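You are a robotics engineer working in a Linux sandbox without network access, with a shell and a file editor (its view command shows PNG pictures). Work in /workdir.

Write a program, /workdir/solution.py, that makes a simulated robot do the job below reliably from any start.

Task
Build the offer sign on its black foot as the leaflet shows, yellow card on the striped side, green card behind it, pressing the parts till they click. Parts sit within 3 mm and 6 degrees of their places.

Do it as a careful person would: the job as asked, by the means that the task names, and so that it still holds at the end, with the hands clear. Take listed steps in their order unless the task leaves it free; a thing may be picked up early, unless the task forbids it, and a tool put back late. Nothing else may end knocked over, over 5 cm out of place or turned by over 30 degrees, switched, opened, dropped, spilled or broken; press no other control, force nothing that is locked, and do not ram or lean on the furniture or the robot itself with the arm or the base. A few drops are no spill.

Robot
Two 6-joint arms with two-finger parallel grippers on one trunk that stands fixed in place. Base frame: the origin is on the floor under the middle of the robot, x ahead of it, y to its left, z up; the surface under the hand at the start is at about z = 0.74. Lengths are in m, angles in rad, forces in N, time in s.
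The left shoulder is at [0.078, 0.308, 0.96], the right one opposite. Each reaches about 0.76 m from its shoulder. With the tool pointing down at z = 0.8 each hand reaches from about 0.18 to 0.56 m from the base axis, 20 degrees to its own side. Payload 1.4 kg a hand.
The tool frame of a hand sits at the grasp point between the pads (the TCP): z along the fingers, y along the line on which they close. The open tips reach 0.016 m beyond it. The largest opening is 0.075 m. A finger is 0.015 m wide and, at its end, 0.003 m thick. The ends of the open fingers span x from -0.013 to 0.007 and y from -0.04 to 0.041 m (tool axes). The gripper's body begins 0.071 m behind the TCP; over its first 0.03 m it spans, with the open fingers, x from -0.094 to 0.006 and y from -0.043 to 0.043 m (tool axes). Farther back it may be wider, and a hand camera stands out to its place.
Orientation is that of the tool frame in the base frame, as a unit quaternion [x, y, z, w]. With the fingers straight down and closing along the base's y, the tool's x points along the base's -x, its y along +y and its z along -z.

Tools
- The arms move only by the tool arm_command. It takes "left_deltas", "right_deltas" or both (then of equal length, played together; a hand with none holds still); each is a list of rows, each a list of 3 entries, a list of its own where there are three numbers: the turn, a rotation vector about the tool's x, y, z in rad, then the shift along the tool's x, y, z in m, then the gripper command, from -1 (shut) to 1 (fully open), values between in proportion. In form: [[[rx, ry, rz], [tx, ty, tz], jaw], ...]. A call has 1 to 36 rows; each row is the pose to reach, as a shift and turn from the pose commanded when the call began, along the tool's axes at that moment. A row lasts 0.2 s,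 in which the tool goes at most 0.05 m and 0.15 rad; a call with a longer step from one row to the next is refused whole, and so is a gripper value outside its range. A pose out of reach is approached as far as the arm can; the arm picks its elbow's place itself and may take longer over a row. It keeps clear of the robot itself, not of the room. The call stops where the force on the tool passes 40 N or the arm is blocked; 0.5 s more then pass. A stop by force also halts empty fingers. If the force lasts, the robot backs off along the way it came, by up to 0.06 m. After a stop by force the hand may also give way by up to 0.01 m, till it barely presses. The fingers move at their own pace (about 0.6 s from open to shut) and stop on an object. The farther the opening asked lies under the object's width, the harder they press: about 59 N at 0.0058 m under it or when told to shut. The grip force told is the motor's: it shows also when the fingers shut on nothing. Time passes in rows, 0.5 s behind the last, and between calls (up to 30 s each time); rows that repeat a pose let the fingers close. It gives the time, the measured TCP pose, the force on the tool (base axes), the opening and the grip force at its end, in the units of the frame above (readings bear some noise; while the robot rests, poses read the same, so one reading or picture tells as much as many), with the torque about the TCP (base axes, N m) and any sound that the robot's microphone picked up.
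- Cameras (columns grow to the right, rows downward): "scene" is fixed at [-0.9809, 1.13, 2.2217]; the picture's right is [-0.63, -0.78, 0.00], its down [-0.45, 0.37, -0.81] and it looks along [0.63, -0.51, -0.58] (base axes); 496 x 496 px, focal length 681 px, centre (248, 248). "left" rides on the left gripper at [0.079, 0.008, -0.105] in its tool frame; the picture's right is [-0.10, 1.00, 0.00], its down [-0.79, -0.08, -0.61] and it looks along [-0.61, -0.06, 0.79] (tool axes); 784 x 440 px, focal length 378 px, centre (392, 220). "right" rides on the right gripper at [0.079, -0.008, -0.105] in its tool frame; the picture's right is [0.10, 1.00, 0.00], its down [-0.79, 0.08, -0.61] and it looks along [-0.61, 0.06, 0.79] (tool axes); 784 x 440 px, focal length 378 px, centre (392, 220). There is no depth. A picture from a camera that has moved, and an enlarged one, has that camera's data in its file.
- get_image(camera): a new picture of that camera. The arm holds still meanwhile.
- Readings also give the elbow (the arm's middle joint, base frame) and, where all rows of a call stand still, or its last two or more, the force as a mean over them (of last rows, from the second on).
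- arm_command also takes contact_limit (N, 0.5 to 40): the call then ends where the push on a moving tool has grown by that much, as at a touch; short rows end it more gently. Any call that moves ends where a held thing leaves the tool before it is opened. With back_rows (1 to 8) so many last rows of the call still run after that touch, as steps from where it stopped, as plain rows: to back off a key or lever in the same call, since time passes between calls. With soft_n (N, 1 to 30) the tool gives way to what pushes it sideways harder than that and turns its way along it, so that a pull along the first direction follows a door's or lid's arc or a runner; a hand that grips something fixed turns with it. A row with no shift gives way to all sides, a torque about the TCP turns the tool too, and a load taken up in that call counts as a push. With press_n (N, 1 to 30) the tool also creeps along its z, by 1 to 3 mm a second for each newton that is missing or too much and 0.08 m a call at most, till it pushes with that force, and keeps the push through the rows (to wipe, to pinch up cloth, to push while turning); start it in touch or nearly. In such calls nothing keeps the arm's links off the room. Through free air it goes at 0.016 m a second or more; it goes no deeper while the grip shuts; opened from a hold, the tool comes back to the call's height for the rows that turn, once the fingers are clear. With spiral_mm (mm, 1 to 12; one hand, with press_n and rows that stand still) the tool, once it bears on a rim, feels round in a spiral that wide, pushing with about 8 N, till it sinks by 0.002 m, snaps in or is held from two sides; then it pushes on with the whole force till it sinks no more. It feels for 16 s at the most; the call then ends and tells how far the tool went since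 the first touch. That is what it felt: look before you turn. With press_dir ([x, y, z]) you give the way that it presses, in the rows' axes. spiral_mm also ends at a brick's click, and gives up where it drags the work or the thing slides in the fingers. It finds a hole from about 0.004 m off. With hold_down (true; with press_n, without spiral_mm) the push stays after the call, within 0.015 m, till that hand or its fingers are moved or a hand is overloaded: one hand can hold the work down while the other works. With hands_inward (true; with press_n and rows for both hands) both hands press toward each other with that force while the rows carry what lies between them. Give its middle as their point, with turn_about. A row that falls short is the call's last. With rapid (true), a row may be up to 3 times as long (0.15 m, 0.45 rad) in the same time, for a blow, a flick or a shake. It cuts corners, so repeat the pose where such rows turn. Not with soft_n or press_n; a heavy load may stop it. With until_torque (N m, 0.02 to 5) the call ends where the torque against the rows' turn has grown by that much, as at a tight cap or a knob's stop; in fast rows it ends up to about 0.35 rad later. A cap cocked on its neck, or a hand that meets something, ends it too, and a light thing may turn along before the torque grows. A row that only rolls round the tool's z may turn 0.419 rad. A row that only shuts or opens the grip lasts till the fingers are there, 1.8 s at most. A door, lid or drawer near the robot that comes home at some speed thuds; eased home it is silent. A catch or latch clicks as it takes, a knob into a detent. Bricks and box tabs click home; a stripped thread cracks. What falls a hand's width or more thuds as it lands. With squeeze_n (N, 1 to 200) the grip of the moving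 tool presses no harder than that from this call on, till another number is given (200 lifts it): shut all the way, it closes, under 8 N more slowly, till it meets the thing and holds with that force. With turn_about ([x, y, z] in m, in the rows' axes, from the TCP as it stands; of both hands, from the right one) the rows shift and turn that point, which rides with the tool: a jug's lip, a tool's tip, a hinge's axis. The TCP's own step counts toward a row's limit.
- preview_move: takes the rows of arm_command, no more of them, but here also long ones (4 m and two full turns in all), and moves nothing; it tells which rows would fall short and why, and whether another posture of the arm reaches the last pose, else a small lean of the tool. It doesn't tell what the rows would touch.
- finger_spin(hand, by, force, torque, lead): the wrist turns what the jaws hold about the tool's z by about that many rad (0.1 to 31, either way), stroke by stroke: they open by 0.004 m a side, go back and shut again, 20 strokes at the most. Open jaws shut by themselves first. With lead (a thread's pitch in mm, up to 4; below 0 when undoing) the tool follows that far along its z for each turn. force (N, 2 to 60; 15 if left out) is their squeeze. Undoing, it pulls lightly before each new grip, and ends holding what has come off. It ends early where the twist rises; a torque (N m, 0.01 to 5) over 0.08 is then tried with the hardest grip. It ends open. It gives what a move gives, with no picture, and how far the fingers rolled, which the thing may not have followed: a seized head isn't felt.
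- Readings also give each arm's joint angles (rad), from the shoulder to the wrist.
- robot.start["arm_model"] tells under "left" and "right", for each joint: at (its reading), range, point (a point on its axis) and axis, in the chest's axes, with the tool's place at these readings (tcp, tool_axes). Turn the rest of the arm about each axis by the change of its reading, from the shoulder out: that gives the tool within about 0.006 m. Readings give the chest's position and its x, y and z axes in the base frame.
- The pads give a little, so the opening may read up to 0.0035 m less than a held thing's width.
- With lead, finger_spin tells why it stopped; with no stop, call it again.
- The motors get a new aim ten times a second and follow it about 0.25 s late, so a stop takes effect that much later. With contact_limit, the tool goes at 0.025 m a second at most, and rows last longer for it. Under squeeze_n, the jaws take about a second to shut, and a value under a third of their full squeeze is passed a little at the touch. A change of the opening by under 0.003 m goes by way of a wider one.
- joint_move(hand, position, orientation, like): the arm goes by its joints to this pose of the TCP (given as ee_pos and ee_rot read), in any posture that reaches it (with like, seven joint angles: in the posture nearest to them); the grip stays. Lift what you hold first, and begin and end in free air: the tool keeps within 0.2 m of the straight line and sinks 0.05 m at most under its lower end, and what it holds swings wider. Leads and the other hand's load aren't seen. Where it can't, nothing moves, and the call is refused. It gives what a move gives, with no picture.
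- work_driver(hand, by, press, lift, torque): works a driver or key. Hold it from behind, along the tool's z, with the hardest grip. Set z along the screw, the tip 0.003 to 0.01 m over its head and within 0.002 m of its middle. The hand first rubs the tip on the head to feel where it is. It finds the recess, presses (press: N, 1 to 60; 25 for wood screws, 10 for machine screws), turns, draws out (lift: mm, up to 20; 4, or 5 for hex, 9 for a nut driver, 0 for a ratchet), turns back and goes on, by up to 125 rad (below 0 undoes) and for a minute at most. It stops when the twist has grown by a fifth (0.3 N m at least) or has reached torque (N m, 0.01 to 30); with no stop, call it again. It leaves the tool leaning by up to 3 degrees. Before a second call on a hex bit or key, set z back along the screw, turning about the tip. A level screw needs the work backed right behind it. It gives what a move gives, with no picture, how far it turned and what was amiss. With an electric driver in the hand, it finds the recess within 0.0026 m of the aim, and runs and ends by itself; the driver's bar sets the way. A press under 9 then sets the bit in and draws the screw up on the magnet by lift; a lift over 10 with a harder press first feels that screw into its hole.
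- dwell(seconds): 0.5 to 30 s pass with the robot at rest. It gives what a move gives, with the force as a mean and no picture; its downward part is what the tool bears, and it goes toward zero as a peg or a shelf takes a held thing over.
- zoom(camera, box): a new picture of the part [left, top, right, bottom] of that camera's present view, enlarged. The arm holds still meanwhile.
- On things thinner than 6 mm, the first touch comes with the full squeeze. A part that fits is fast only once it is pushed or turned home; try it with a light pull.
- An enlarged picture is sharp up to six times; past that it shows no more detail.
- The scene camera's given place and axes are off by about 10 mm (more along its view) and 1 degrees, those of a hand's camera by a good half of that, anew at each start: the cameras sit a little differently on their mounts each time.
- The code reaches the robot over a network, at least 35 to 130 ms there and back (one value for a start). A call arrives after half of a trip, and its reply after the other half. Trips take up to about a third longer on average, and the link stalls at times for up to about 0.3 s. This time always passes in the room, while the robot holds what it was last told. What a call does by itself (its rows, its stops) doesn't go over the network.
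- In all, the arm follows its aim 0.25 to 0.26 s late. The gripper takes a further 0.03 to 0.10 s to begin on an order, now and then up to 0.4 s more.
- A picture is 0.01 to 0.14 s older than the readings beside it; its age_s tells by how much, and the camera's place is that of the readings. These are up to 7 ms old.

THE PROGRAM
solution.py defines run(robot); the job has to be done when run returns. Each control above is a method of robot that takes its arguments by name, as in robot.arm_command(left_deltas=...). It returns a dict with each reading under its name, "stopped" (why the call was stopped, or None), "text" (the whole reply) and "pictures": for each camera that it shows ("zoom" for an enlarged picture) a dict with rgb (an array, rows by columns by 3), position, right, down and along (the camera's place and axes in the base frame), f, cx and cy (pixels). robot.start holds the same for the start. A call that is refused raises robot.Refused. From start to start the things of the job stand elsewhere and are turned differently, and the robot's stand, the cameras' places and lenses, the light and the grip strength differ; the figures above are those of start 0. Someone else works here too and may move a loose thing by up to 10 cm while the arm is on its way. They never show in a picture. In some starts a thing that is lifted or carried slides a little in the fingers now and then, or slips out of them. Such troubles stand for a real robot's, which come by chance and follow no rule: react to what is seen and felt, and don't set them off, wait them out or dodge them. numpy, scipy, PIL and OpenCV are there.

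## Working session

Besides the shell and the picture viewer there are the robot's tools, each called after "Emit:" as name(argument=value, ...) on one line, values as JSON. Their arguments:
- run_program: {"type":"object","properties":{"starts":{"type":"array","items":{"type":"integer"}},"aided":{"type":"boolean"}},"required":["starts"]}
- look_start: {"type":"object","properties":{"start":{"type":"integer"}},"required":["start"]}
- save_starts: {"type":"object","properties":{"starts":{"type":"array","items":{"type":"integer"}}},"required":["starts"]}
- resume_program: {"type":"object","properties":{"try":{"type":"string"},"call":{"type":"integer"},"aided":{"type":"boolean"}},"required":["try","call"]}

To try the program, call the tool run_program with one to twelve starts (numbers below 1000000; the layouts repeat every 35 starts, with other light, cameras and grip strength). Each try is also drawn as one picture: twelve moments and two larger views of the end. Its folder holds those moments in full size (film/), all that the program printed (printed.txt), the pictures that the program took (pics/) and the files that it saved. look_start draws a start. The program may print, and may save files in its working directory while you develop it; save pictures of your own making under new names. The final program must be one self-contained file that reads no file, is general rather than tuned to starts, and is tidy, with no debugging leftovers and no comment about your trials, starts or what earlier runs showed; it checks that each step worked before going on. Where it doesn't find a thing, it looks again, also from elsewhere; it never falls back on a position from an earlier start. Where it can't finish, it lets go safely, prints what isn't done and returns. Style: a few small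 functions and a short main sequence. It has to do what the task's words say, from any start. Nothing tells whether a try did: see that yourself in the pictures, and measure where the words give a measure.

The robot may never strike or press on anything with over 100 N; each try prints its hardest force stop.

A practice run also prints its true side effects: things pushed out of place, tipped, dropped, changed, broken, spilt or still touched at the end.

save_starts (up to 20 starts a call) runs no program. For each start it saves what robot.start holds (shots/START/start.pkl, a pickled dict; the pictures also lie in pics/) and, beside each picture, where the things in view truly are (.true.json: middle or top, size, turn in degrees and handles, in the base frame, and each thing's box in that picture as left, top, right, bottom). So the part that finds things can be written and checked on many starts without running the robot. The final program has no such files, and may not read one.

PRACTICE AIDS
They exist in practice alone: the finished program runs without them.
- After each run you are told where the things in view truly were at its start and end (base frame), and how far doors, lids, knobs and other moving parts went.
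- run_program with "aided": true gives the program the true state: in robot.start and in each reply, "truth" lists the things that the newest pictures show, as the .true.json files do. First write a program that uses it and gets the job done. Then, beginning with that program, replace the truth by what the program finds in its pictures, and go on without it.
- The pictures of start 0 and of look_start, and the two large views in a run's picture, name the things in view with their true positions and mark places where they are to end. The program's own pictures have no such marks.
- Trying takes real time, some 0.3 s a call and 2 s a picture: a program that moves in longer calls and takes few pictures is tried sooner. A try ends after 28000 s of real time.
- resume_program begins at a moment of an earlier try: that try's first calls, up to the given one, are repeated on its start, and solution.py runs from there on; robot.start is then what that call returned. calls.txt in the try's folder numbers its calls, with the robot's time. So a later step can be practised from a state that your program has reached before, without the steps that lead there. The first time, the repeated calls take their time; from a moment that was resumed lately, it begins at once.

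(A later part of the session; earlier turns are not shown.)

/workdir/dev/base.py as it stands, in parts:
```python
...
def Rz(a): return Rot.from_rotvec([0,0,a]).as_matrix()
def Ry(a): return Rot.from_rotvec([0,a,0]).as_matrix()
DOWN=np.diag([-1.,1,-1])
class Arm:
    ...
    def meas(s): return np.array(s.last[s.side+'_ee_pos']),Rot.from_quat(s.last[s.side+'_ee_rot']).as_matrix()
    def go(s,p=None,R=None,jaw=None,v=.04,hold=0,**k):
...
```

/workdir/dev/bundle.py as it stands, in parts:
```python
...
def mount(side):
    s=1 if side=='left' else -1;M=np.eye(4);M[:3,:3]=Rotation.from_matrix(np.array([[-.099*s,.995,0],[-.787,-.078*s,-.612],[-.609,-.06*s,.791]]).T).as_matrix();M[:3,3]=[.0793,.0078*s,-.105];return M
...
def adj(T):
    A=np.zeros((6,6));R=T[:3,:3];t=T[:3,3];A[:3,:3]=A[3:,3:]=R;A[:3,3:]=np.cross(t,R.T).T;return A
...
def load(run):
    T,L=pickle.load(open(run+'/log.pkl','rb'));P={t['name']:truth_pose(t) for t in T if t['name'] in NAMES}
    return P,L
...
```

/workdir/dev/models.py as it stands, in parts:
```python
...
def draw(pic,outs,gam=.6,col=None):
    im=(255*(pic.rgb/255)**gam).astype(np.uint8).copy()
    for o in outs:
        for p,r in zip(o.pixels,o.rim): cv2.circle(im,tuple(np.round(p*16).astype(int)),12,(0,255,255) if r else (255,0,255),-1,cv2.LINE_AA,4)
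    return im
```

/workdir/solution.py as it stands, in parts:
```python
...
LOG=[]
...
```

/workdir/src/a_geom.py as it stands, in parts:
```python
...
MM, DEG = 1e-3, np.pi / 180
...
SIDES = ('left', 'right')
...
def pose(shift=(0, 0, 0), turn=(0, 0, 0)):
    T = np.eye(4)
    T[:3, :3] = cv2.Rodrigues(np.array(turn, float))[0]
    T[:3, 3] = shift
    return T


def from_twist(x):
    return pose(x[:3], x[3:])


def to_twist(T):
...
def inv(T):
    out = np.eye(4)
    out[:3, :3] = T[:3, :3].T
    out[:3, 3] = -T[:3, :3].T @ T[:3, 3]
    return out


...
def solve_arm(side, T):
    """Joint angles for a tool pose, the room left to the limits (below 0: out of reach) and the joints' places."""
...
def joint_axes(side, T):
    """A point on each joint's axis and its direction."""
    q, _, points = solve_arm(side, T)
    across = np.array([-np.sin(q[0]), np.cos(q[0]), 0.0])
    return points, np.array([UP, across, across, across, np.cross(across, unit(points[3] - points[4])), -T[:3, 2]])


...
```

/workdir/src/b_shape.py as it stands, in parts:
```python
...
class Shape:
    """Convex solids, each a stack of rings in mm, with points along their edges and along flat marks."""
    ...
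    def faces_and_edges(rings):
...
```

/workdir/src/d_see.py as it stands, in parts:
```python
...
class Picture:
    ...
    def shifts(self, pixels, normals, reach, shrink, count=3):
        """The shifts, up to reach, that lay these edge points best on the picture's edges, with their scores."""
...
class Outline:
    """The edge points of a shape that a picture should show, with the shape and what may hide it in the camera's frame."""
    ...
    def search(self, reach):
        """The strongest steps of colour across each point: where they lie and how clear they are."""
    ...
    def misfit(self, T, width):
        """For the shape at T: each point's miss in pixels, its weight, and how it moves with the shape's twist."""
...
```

```bash
cd /workdir; cat > dev/fing.py <<'E'
exec(open('dev/bundle.py').read().split("if __name__")[0])
# rings: z, front x, back x, inner y, outer y at front, outer y at back
F0=np.array([[16,4,-3,0,2,2],[13,5.5,-9,0,3,3],[-3,6.5,-22,0,6.5,6.5],[-40,6.5,-55,0,22,22]],float);F=F0.copy()
def solids(F,s):
    r=[[(b,s*i,z),(f,s*i,z),(f,s*o,z),(b,s*ob,z)] for z,f,b,i,o,ob in F]
    return [[r[k],r[k+1]] for k in range(len(r)-1)]
def verts(F,s): return np.array([(l[0],l[1]) for S in solids(F,s) for l in Shape.faces_and_edges(np.array(S,float)*MM)[1]])
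G=[]
for run in('runs/009_start4','runs/009_start16'):
    _,L=load(run)
    for side in SIDES:G.append([side,mount(side),[(Picture(side,r[k]),round(r['w']/.00375)*.00375) for r in L if r['tag']=='finger' and r['side']==side for k in('pic','zoom')][:6]])
for s in range(35):
    st=pickle.load(open(f'shots/{s}/start.pkl','rb'))
    for side in SIDES:G.append([side,mount(side),[(Picture(side,st['pictures'][side]),.075)]])
def outs(SH,pic,M,w):
    O=[]
    for k,s in enumerate((-1,1)):
        T=inv(M)@pose((0,s*w/2,0));o=Outline(pic,SH[k],T,(),3 if pic.f<400 else 6);O.append((s,T,o))
    return O
def mkf(F):
    SH=[Shape(solids(F,s),tint=(-1,-1,-1),smooth=range(9)) for s in(-1,1)]
    for S in SH:
        keep=(S.points[:,2]>-.036)&((abs(S.along[:,2])>.2)|(S.points[:,2]>.0155))
        for a in 'edge share points along n1 n2 bevel kind'.split():setattr(S,a,getattr(S,a)[keep])
    return SH
SH=mkf(F)
for g in G:
    pic,w=g[2][0];O=outs(SH,pic,g[1],w);sh,sc=pic.shifts(np.vstack([o.pixels for _,_,o in O]),np.vstack([o.normals for _,_,o in O]),50,3)[0];g[1]=g[1]@pose((-sh[0]*.13/pic.f,-sh[1]*.13/pic.f,0))
free=[(k,j) for k in range(4) for j in range(6) if (k,j) not in((0,0),(3,0),(1,0)) and j!=5];nk=len(free)
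for wd in (8,8,6,6,5,4,3,3,2,2,1.5,1.5,1,1,1,.7,.7,.7,.7):
    F[:,5]=F[:,4];SH=mkf(F);dV={}
    for k,j in free:
        F2=F.copy();F2[k,j]+=.01;F2[:,5]=F2[:,4];dV[k,j]={s:(verts(F2,s)-verts(F,s))*100 for s in(-1,1)}
    N=nk+6*len(G);H=np.zeros((N,N));b=np.zeros(N);sc=[]
    for i,(k,j) in enumerate(free):sg=.2 if j==3 else 4;H[i,i]+=sg**-2;b[i]+=(F0[k,j]-F[k,j])/sg**2
    for gi,(side,M,pics) in enumerate(G):
        a=nk+6*gi;sg=np.array([.004]*3+[.01]*3);H[a:a+6,a:a+6]+=np.diag(sg**-2);b[a:a+6]+=to_twist(inv(M)@mount(side))/sg**2;tot=[]
        for pic,w in pics:
            for s,T,o in outs(SH,pic,M,w):
                ww=wd*(1 if pic.f<400 else 1.5);o.search(int(3*ww+4));r,wt,J=o.misfit(T,ww);S=SH[(s+1)//2];e=S.edge[o.index];sh=S.share[o.index][:,None]
                JJ=np.c_[np.array([np.sum((dV[k][s][e,0]*(1-sh)+dV[k][s][e,1]*sh)*J[:,:3],1) for k in free]).T,-J@adj(inv(T))];ii=np.r_[0:nk,a:a+6];W=wt*.1/(1+wd**2)
                H[np.ix_(ii,ii)]+=JJ.T@(JJ*W[:,None]);b[ii]+=JJ.T@(W*r);tot+=list(wt)
        sc.append(np.mean(tot))
    x=np.linalg.solve(H,b)
    for i,kj in enumerate(free):F[kj]+=x[i]
    for gi,g in enumerate(G):g[1]=g[1]@from_twist(x[nk+6*gi:nk+6*gi+6])
print(F,np.sort(sc)[[0,1,2,5,10,37,-1]])
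X=np.array([to_twist(inv(mount(g[0]))@g[1]) for g in G])/([MM]*3+[DEG]*3);print(X[:4]);print(X.mean(0),X.std(0),abs(X).max(0))
I=[draw(G[g][2][k][0],[o for _,_,o in outs(SH,*[G[g][2][k][0],G[g][1],G[g][2][k][1]])]) for g,k in((0,1),(0,5),(3,3),(9,0))]
Image.fromarray(np.vstack([np.hstack(I[:2]),np.hstack(I[2:])])).save('dev/v.png')
E
time python3 dev/fing.py
```

```text
[[ 16.     5.67  -4.27   0.19   2.96   2.97]
 [ 13.     5.48  -8.92   0.11   3.77   3.74]
 [-10.93   5.73 -29.67   0.92   7.91   7.89]
 [-40.     6.17 -48.73   1.17  19.61  19.61]] [0.38 0.42 0.44 0.49 0.67 0.74 0.79]
[[-5.42  1.13  7.46  0.17  1.39 -0.76]
 [ 6.42  2.18 -6.94  0.72 -0.35 -0.53]
 [-0.61  2.14 -6.77  0.21 -0.39  0.14]
 [-4.5   1.33 -0.49 -0.15 -0.14 -0.34]]
[ 0.11 -0.06  0.1   0.   -0.01 -0.05] [3.79 3.08 6.11 0.21 0.25 0.31] [ 8.26  8.62 14.9   0.72  1.39  0.76]
real	0m9.840s
user	0m9.536s
sys	0m0.459s
```

View /workdir/dev/v.png

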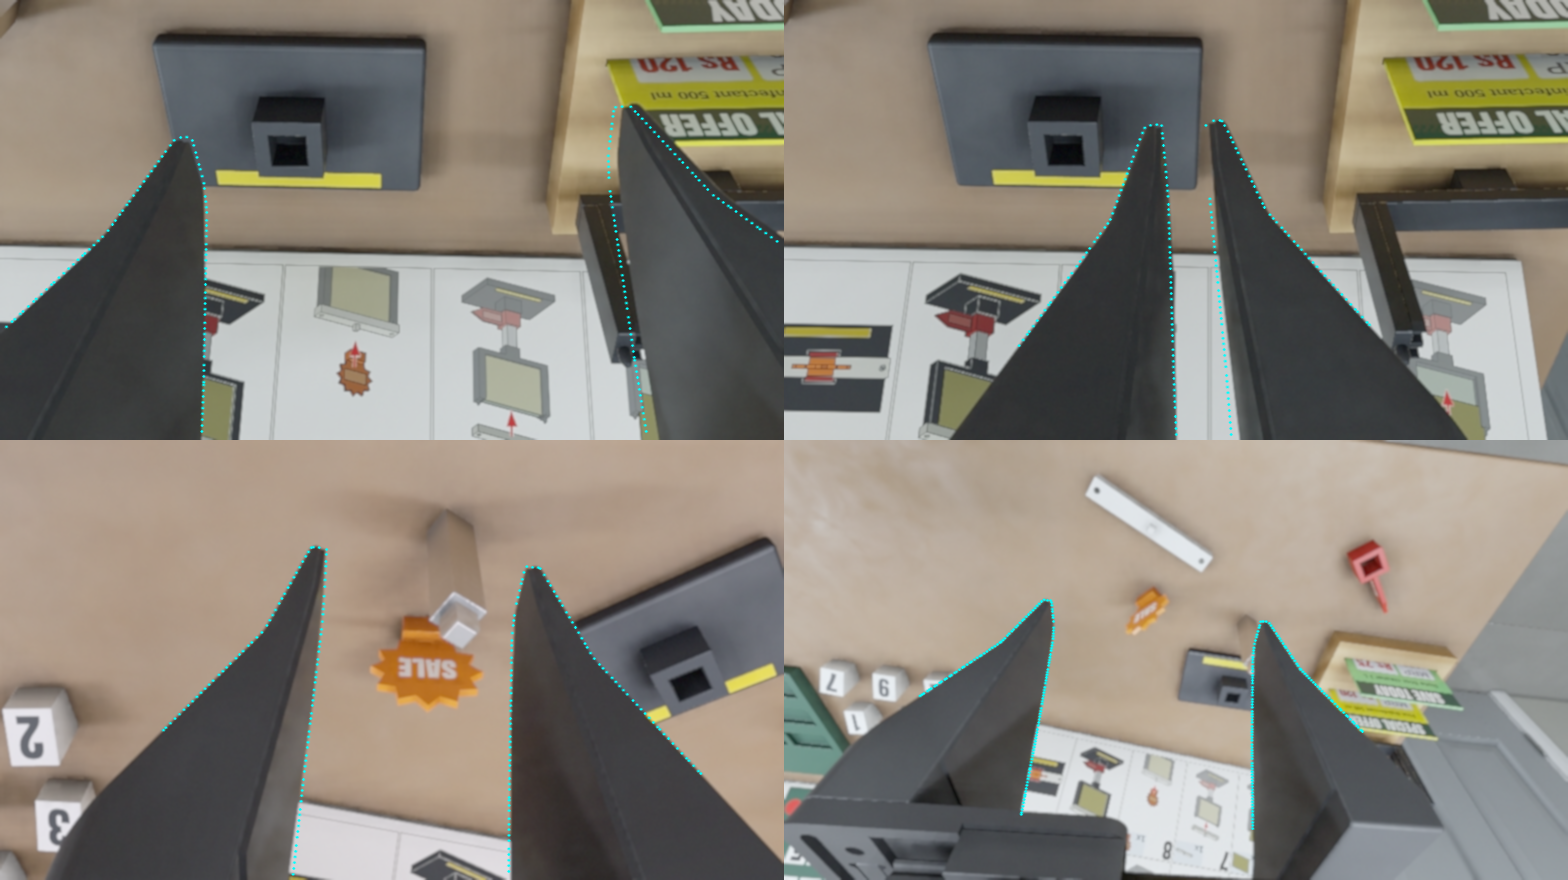

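```bash
cd /workdir; python3 - <<'E'
s=open('dev/fing.py').read()
s=s.replace("F0=np.array([[16,4,-3,0,2,2],[13,5.5,-9,0,3,3],[-3,6.5,-22,0,6.5,6.5],[-40,6.5,-55,0,22,22]],float)","F0=np.array([[16,5,-4.3,0,2.8,2.8],[13,5.5,-9,0,3.7,3.7],[-10.9,5.7,-29.7,.5,7.9,7.9],[-40,6.2,-48.7,.7,19.6,19.6]],float)")
a=s.index("    pic,w=g[2][0]");b=s.index("free=")
s=s[:a]+'''    pic,w=g[2][0];best=(0,0)
    for dz in np.arange(-.018,.019,.003):
        M=g[1]@pose((0,0,dz));O=outs(SH,pic,M,w);sh,sc=pic.shifts(np.vstack([o.pixels for _,_,o in O]),np.vstack([o.normals for _,_,o in O]),50,2)[0]
        if sc>best[0]:best=(sc,M@pose((-sh[0]*.115/pic.f,-sh[1]*.115/pic.f,0)))
    g[1]=best[1]
'''+s[b:]
s=s.replace("(8,8,6,6,5,4,3,3,2,2,1.5","(4,4,3,3,3,2,2,2,1.5,1.5,1.5")
open('dev/fing.py','w').write(s)
E
python3 dev/fing.py
```

```text
[[ 16.     6.06  -3.72   0.37   3.11   3.11]
 [ 13.     6.21  -7.48   0.11   3.67   3.67]
 [-11.54   6.49 -29.48   1.08   7.9    7.9 ]
 [-40.     6.86 -49.62   1.69  19.47  19.47]] [0.67 0.67 0.69 0.7  0.7  0.75 0.79]
[[-3.28  0.48  9.93  0.26  0.29 -0.3 ]
 [ 6.52  1.82 -8.04  0.64 -0.36 -0.52]
 [-0.34  1.82 -7.86  0.15 -0.52  0.2 ]
 [-4.4   1.01 -1.6  -0.21 -0.16 -0.35]]
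[ 0.34 -0.44  0.69  0.02 -0.02 -0.04] [3.6  3.11 6.99 0.2  0.19 0.29] [ 8.17  8.82 16.25  0.64  0.52  0.71]
```

```bash
cd /workdir; cat dev/base.py > solution.py; cat >> solution.py <<'E'
def run(robot):
    import builtins
    out=open('o.txt','w');P=lambda *a:builtins.print(*a,file=out,flush=True)
    globals()['print']=lambda *a:None
    np.set_printoptions(precision=1,suppress=True)
    a=Arm(robot,'right');R=Ry(-.5)@DOWN;p0=np.array([.42,-.27,.85])
    e=lambda:((a.meas()[0]-p0)*1000)
    a.go(p0,R,jaw=-1);P('arrive',e())
    for k in range(3):a.go(hold=3);P('hold',e())
    for ax in range(3):
        o=[]
        for d in (.5,1,1.5,2,2.5,2,1.5,1,.5,0,-.5,-1,0):
            a.go(p0+np.eye(3)[ax]*d/1000);o.append(e()[ax])
        P('axis',ax,np.array(o))
    for goal in ([3,0,0],[0,-2,-3],[1,1,-8],[1.5,.4,-8]):
        a.go(p0+np.array(goal)/1000);o=[e()-goal]
        for k in range(5):
            a.go(a.p-.8*(e()-goal)/1000);o.append(e()-goal)
        P('servo',*o)
    a.go(p0);o=[]
    for k in range(6):a.go(a.p-[0,0,.004],v=.002);o.append(e())
    P('down',*o)
    a.go([.42,-.27,.775]);a.go([.42,-.27,.73],contact_limit=6,v=.003);P(a.last['stopped'],a.meas()[0]*1000,a.last['right_contact_force']);P(list(a.last))
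    r=robot.dwell(seconds=1);P(np.array(r['right_ee_pos'])*1000,r['right_contact_force'])
    d=list(R.T@[0,0,-1])
    for f in (8,20,30):
        r=robot.arm_command(right_deltas=[[[0,0,0],[0,0,0],-1]]*10,press_n=f,press_dir=d);P(f,r['stopped'],np.array(r['right_ee_pos'])*1000,r['right_contact_force'],r['time_s'])
    P('\n'.join(l for l in r['text'].split('\n') if not l.startswith(('left','right_','chest'))))
    r=robot.dwell(seconds=1);P(np.array(r['right_ee_pos'])*1000,r['right_contact_force'])
    r=robot.arm_command(right_deltas=[[[0,0,0],list(R.T@[0,0,.03]),-1]]*4);P('up30',np.array(r['right_ee_pos'])*1000,r['right_contact_force'])
    P(robot.preview_move(right_deltas=[[[0,0,0],[0,0,-.01],-1]])['text'])
E
```

```text
(no output)
```

Emit:
run_program(starts=[0])

```text
start 0: the program ran to its end; ended at 85 s after 83 calls; force stops 0; side effects: none; picture: runs/010_start0/film.png
truly, at the start (base frame, m): sign foot middle [0.512, -0.103, 0.757], turned -85.0 degrees; pointer arrow middle [0.318, -0.083, 0.751], turned -31.0 degrees; green offer card middle [0.465, 0.056, 0.782], turned -94.0 degrees; yellow offer card middle [0.51, 0.053, 0.782], turned -94.0 degrees; sign stem middle [0.348, -0.148, 0.784], turned -128.0 degrees; card frame middle [0.573, 0.049, 0.817], turned -94.0 degrees; top rail middle [0.415, -0.098, 0.75], turned 74.0 degrees; sale star middle [0.378, 0.002, 0.771], turned -163.0 degrees; parts block middle [0.523, 0.052, 0.758], turned -94.0 degrees; number two block middle [0.56, -0.444, 0.756], turned -85.0 degrees; number three block middle [0.632, -0.444, 0.756], turned -91.0 degrees; number nine block middle [0.56, -0.507, 0.756], turned -94.0 degrees
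truly, at the end (base frame, m): sign foot middle [0.512, -0.103, 0.757], turned -85.0 degrees; pointer arrow middle [0.318, -0.083, 0.751], turned -31.0 degrees; green offer card middle [0.465, 0.056, 0.782], turned -94.0 degrees; yellow offer card middle [0.51, 0.053, 0.782], turned -94.0 degrees; sign stem middle [0.348, -0.148, 0.784], turned -128.0 degrees; card frame middle [0.573, 0.049, 0.817], turned -94.0 degrees; top rail middle [0.415, -0.098, 0.75], turned 74.0 degrees; sale star middle [0.378, 0.002, 0.771], turned -163.0 degrees; number two block middle [0.56, -0.444, 0.756], turned -85.0 degrees; number nine block middle [0.56, -0.507, 0.756], turned -94.0 degrees; number three block middle [0.632, -0.444, 0.756], turned -91.0 degrees; number six block middle [0.632, -0.507, 0.756], turned -94.0 degrees; number seven block middle [0.56, -0.57, 0.756], turned -99.0 degrees; number eight block middle [0.704, -0.444, 0.756], turned -91.0 degrees; parts block middle [0.523, 0.052, 0.758], turned -94.0 degrees; number one block middle [0.632, -0.57, 0.756], turned -83.0 degrees
```

```bash
cd /workdir; cat runs/010_start0/o.txt
```

```text
arrive [-0.2  1.1  1.1]
hold [-0.6  0.4  0.6]
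hold [-0.7  0.4  0.6]
hold [-0.7  0.4  0.6]
axis 0 [-0.5 -0.7 -0.2  0.8  1.3  1.3  1.3  1.3  1.2  0.   0.   0.   0. ]
axis 1 [ 0.7  0.7  1.   1.2  2.3  2.   1.2  1.2  0.7  0.8  0.1 -0.8  0. ]
axis 2 [-0.6 -0.6 -0.1 -0.3 -0.2 -0.2 -0.2 -0.3 -0.2 -0.2 -0.2 -0.5 -0.3]
servo [0.1 0.1 0.1] [-0.1  0.1  0.1] [-0.1  0.1  0.2] [-0.1  0.1  0.2] [-0.1  0.1  0.2] [0.  0.1 0.2]
servo [0.5 1.2 0.4] [-0.4 -0.5 -1.1] [-0.5  0.1 -1. ] [-0.7 -0.4 -0.8] [-0.2 -0.6 -0.2] [-0.1 -0.1  0.1]
servo [ 1.6 -1.   2.1] [-0.7  0.1 -0.1] [-0.6 -0.3 -0.7] [-0.6  0.2 -1. ] [ 0.4  0.  -0.1] [ 0.1  0.5 -0.2]
servo [-0.3  0.1 -0.2] [0.3 0.6 0.3] [0.2 0.1 0.2] [ 0.1 -0.2  0.1] [ 0.  -0.4  0.1] [ 0.  -0.4  0.1]
down [ 0.2  0.4 -2.3] [ 1.4  0.4 -6.1] [ 0.8  0.1 -9.5] [  0.9   0.1 -14.6] [  0.6   0.1 -18.4] [  0.7   0.8 -22.5]
stopped in row 11 (right hand): the force on the tool changed by as much as was asked; the commanded pose now lies on the row's line, as far along as the tool got [ 420.3 -269.8  756. ] [0.0, 0.0, 2.2]
['stopped', 'text', 'time_s', 'left_ee_pos', 'left_ee_rot', 'left_contact_force', 'left_ft_torque', 'left_gripper_width', 'left_grasp_force', 'left_joint angles', 'left_elbow', 'right_ee_pos', 'right_ee_rot', 'right_contact_force', 'right_ft_torque', 'right_gripper_width', 'right_grasp_force', 'right_joint angles', 'right_elbow', "right joints allow a turn about the tool's z of", 'chest position', 'chest axes', 'stopped in row 11 (right hand)', 'pictures']
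[ 420.3 -269.5  755.9] [-0.2, 0.2, 2.5]
8 None [ 420.  -269.7  755.1] [-3.8, 0.5, 10.1] 75.9
20 None [ 420.2 -269.5  754.2] [-9.6, -1.9, 21.8] 78.6
30 None [ 420.  -269.9  753.6] [-13.7, -2.1, 30.2] 81.2
time_s: 81.2
right joints allow a turn about the tool's z of: [1.92, -2.269]
[ 420.  -269.9  753.6] [-13.1, -0.5, 30.1]
up30 [ 419.7 -269.3  756. ] [0.5, 0.0, -0.3]
every row is in reach
```

```bash
cd /workdir; cat dev/base.py > solution.py; cat >> solution.py <<'E'
def run(robot):
    globals()['print']=lambda *a:None
    a=Arm(robot,'right');rng=np.random.default_rng(0);LOG=[]
    for xy,R in(([.42,-.27],Ry(-.5)@DOWN),([.40,-.33],Rz(.7)@Ry(-.4)@DOWN)):
        a.go([*xy,.82],R,jaw=-1);a.go([*xy,.765]);a.go([*xy,.745],v=.005)
        for k in range(14):
            r=a.go(np.r_[xy,.756]+np.r_[rng.normal(0,.004,2),-rng.uniform(.01,.025)],Rot.from_rotvec(rng.normal(0,.03,3)).as_matrix()@R,v=.005,hold=3)
            LOG.append((a.p,a.R,{k:v for k,v in r.items() if k!='pictures'}))
        a.go([*xy,.82],R)
    pickle.dump(LOG,open('log.pkl','wb'))
E
cat > dev/stiff.py <<'E'
exec(open('src/a_geom.py').read());import pickle,sys
np.set_printoptions(precision=2,suppress=True,linewidth=170)
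X=[];Y=[]
for p,R,r in pickle.load(open(sys.argv[1],'rb')):
    C=np.eye(4);C[:3,:3]=R;C[:3,3]=p;q=np.array(r['right_joint angles']);qm=np.array([q[0],q[1],q[3],q[4],np.pi/2-q[5],-q[6]])
    M=np.eye(4);M[:3,:3]=Rotation.from_quat(r['right_ee_rot']).as_matrix();M[:3,3]=r['right_ee_pos'];pts,ax=joint_axes('right',M)
    J=np.c_[np.cross(ax,M[:3,3]-pts),ax];X.append(qm-solve_arm('right',C)[0]);Y.append(J@np.r_[r['right_mean force'],r['right_ft_torque']])
    if r['stopped']:print(r['stopped'])
X=np.array(X);Y=np.array(Y)
for j in range(6):
    k=X[:,j]@Y[:,j]/(X[:,j]@X[:,j]);print(j,round(k,1),np.std(Y[:,j]-k*X[:,j]).round(3),np.abs(Y[:,j]).max().round(2))
E
```

```text
(no output)
```

Emit:
run_program(starts=[0])

```text
start 0: the program ran to its end; ended at 61 s after 36 calls; force stops 0; side effects: none; picture: runs/011_start0/film.png
truly, at the start (base frame, m): sign foot middle [0.512, -0.103, 0.757], turned -85.0 degrees; pointer arrow middle [0.318, -0.083, 0.751], turned -31.0 degrees; green offer card middle [0.465, 0.056, 0.782], turned -94.0 degrees; yellow offer card middle [0.51, 0.053, 0.782], turned -94.0 degrees; sign stem middle [0.348, -0.148, 0.784], turned -128.0 degrees; card frame middle [0.573, 0.049, 0.817], turned -94.0 degrees; top rail middle [0.415, -0.098, 0.75], turned 74.0 degrees; sale star middle [0.378, 0.002, 0.771], turned -163.0 degrees; parts block middle [0.523, 0.052, 0.758], turned -94.0 degrees; number two block middle [0.56, -0.444, 0.756], turned -85.0 degrees; number three block middle [0.632, -0.444, 0.756], turned -91.0 degrees; number nine block middle [0.56, -0.507, 0.756], turned -94.0 degrees
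truly, at the end (base frame, m): sign foot middle [0.512, -0.103, 0.757], turned -85.0 degrees; pointer arrow middle [0.318, -0.083, 0.751], turned -31.0 degrees; green offer card middle [0.465, 0.056, 0.782], turned -94.0 degrees; yellow offer card middle [0.51, 0.053, 0.782], turned -94.0 degrees; sign stem middle [0.348, -0.148, 0.784], turned -128.0 degrees; card frame middle [0.573, 0.049, 0.817], turned -94.0 degrees; top rail middle [0.415, -0.098, 0.75], turned 74.0 degrees; sale star middle [0.378, 0.002, 0.771], turned -163.0 degrees; number two block middle [0.56, -0.444, 0.756], turned -85.0 degrees; number three block middle [0.632, -0.444, 0.756], turned -91.0 degrees; number eight block middle [0.704, -0.444, 0.756], turned -91.0 degrees; number one block middle [0.704, -0.507, 0.756], turned -83.0 degrees; number four block middle [0.704, -0.57, 0.756], turned -94.0 degrees; parts block middle [0.523, 0.052, 0.758], turned -94.0 degrees; number five block middle [0.776, -0.507, 0.756], turned -84.0 degrees; offer sign leaflet middle [0.781, -0.104, 0.873], turned -79.0 degrees
```

```bash
cd /workdir; python3 dev/stiff.py runs/011_start0/log.pkl; grep -o '"name": "offer sign leaflet[^}]*' shots/4/pics/*.true.json | head -1
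```

```text
0 70.8 0.169 1.11
1 78.8 0.589 7.12
2 69.7 0.25 1.6
3 10.1 0.252 1.16
4 7.4 0.12 0.32
5 6.6 0.053 0.2
shots/4/pics/000_left.true.json:"name": "offer sign leaflet", "centre": [0.597, 0.057, 0.873], "size": [0.42, 0.193, 0.265], "yaw": -93.0, "tilt": 0, "foot_top_z": [0.74, 1.005], "box": [0, 197, 501, 440]
```

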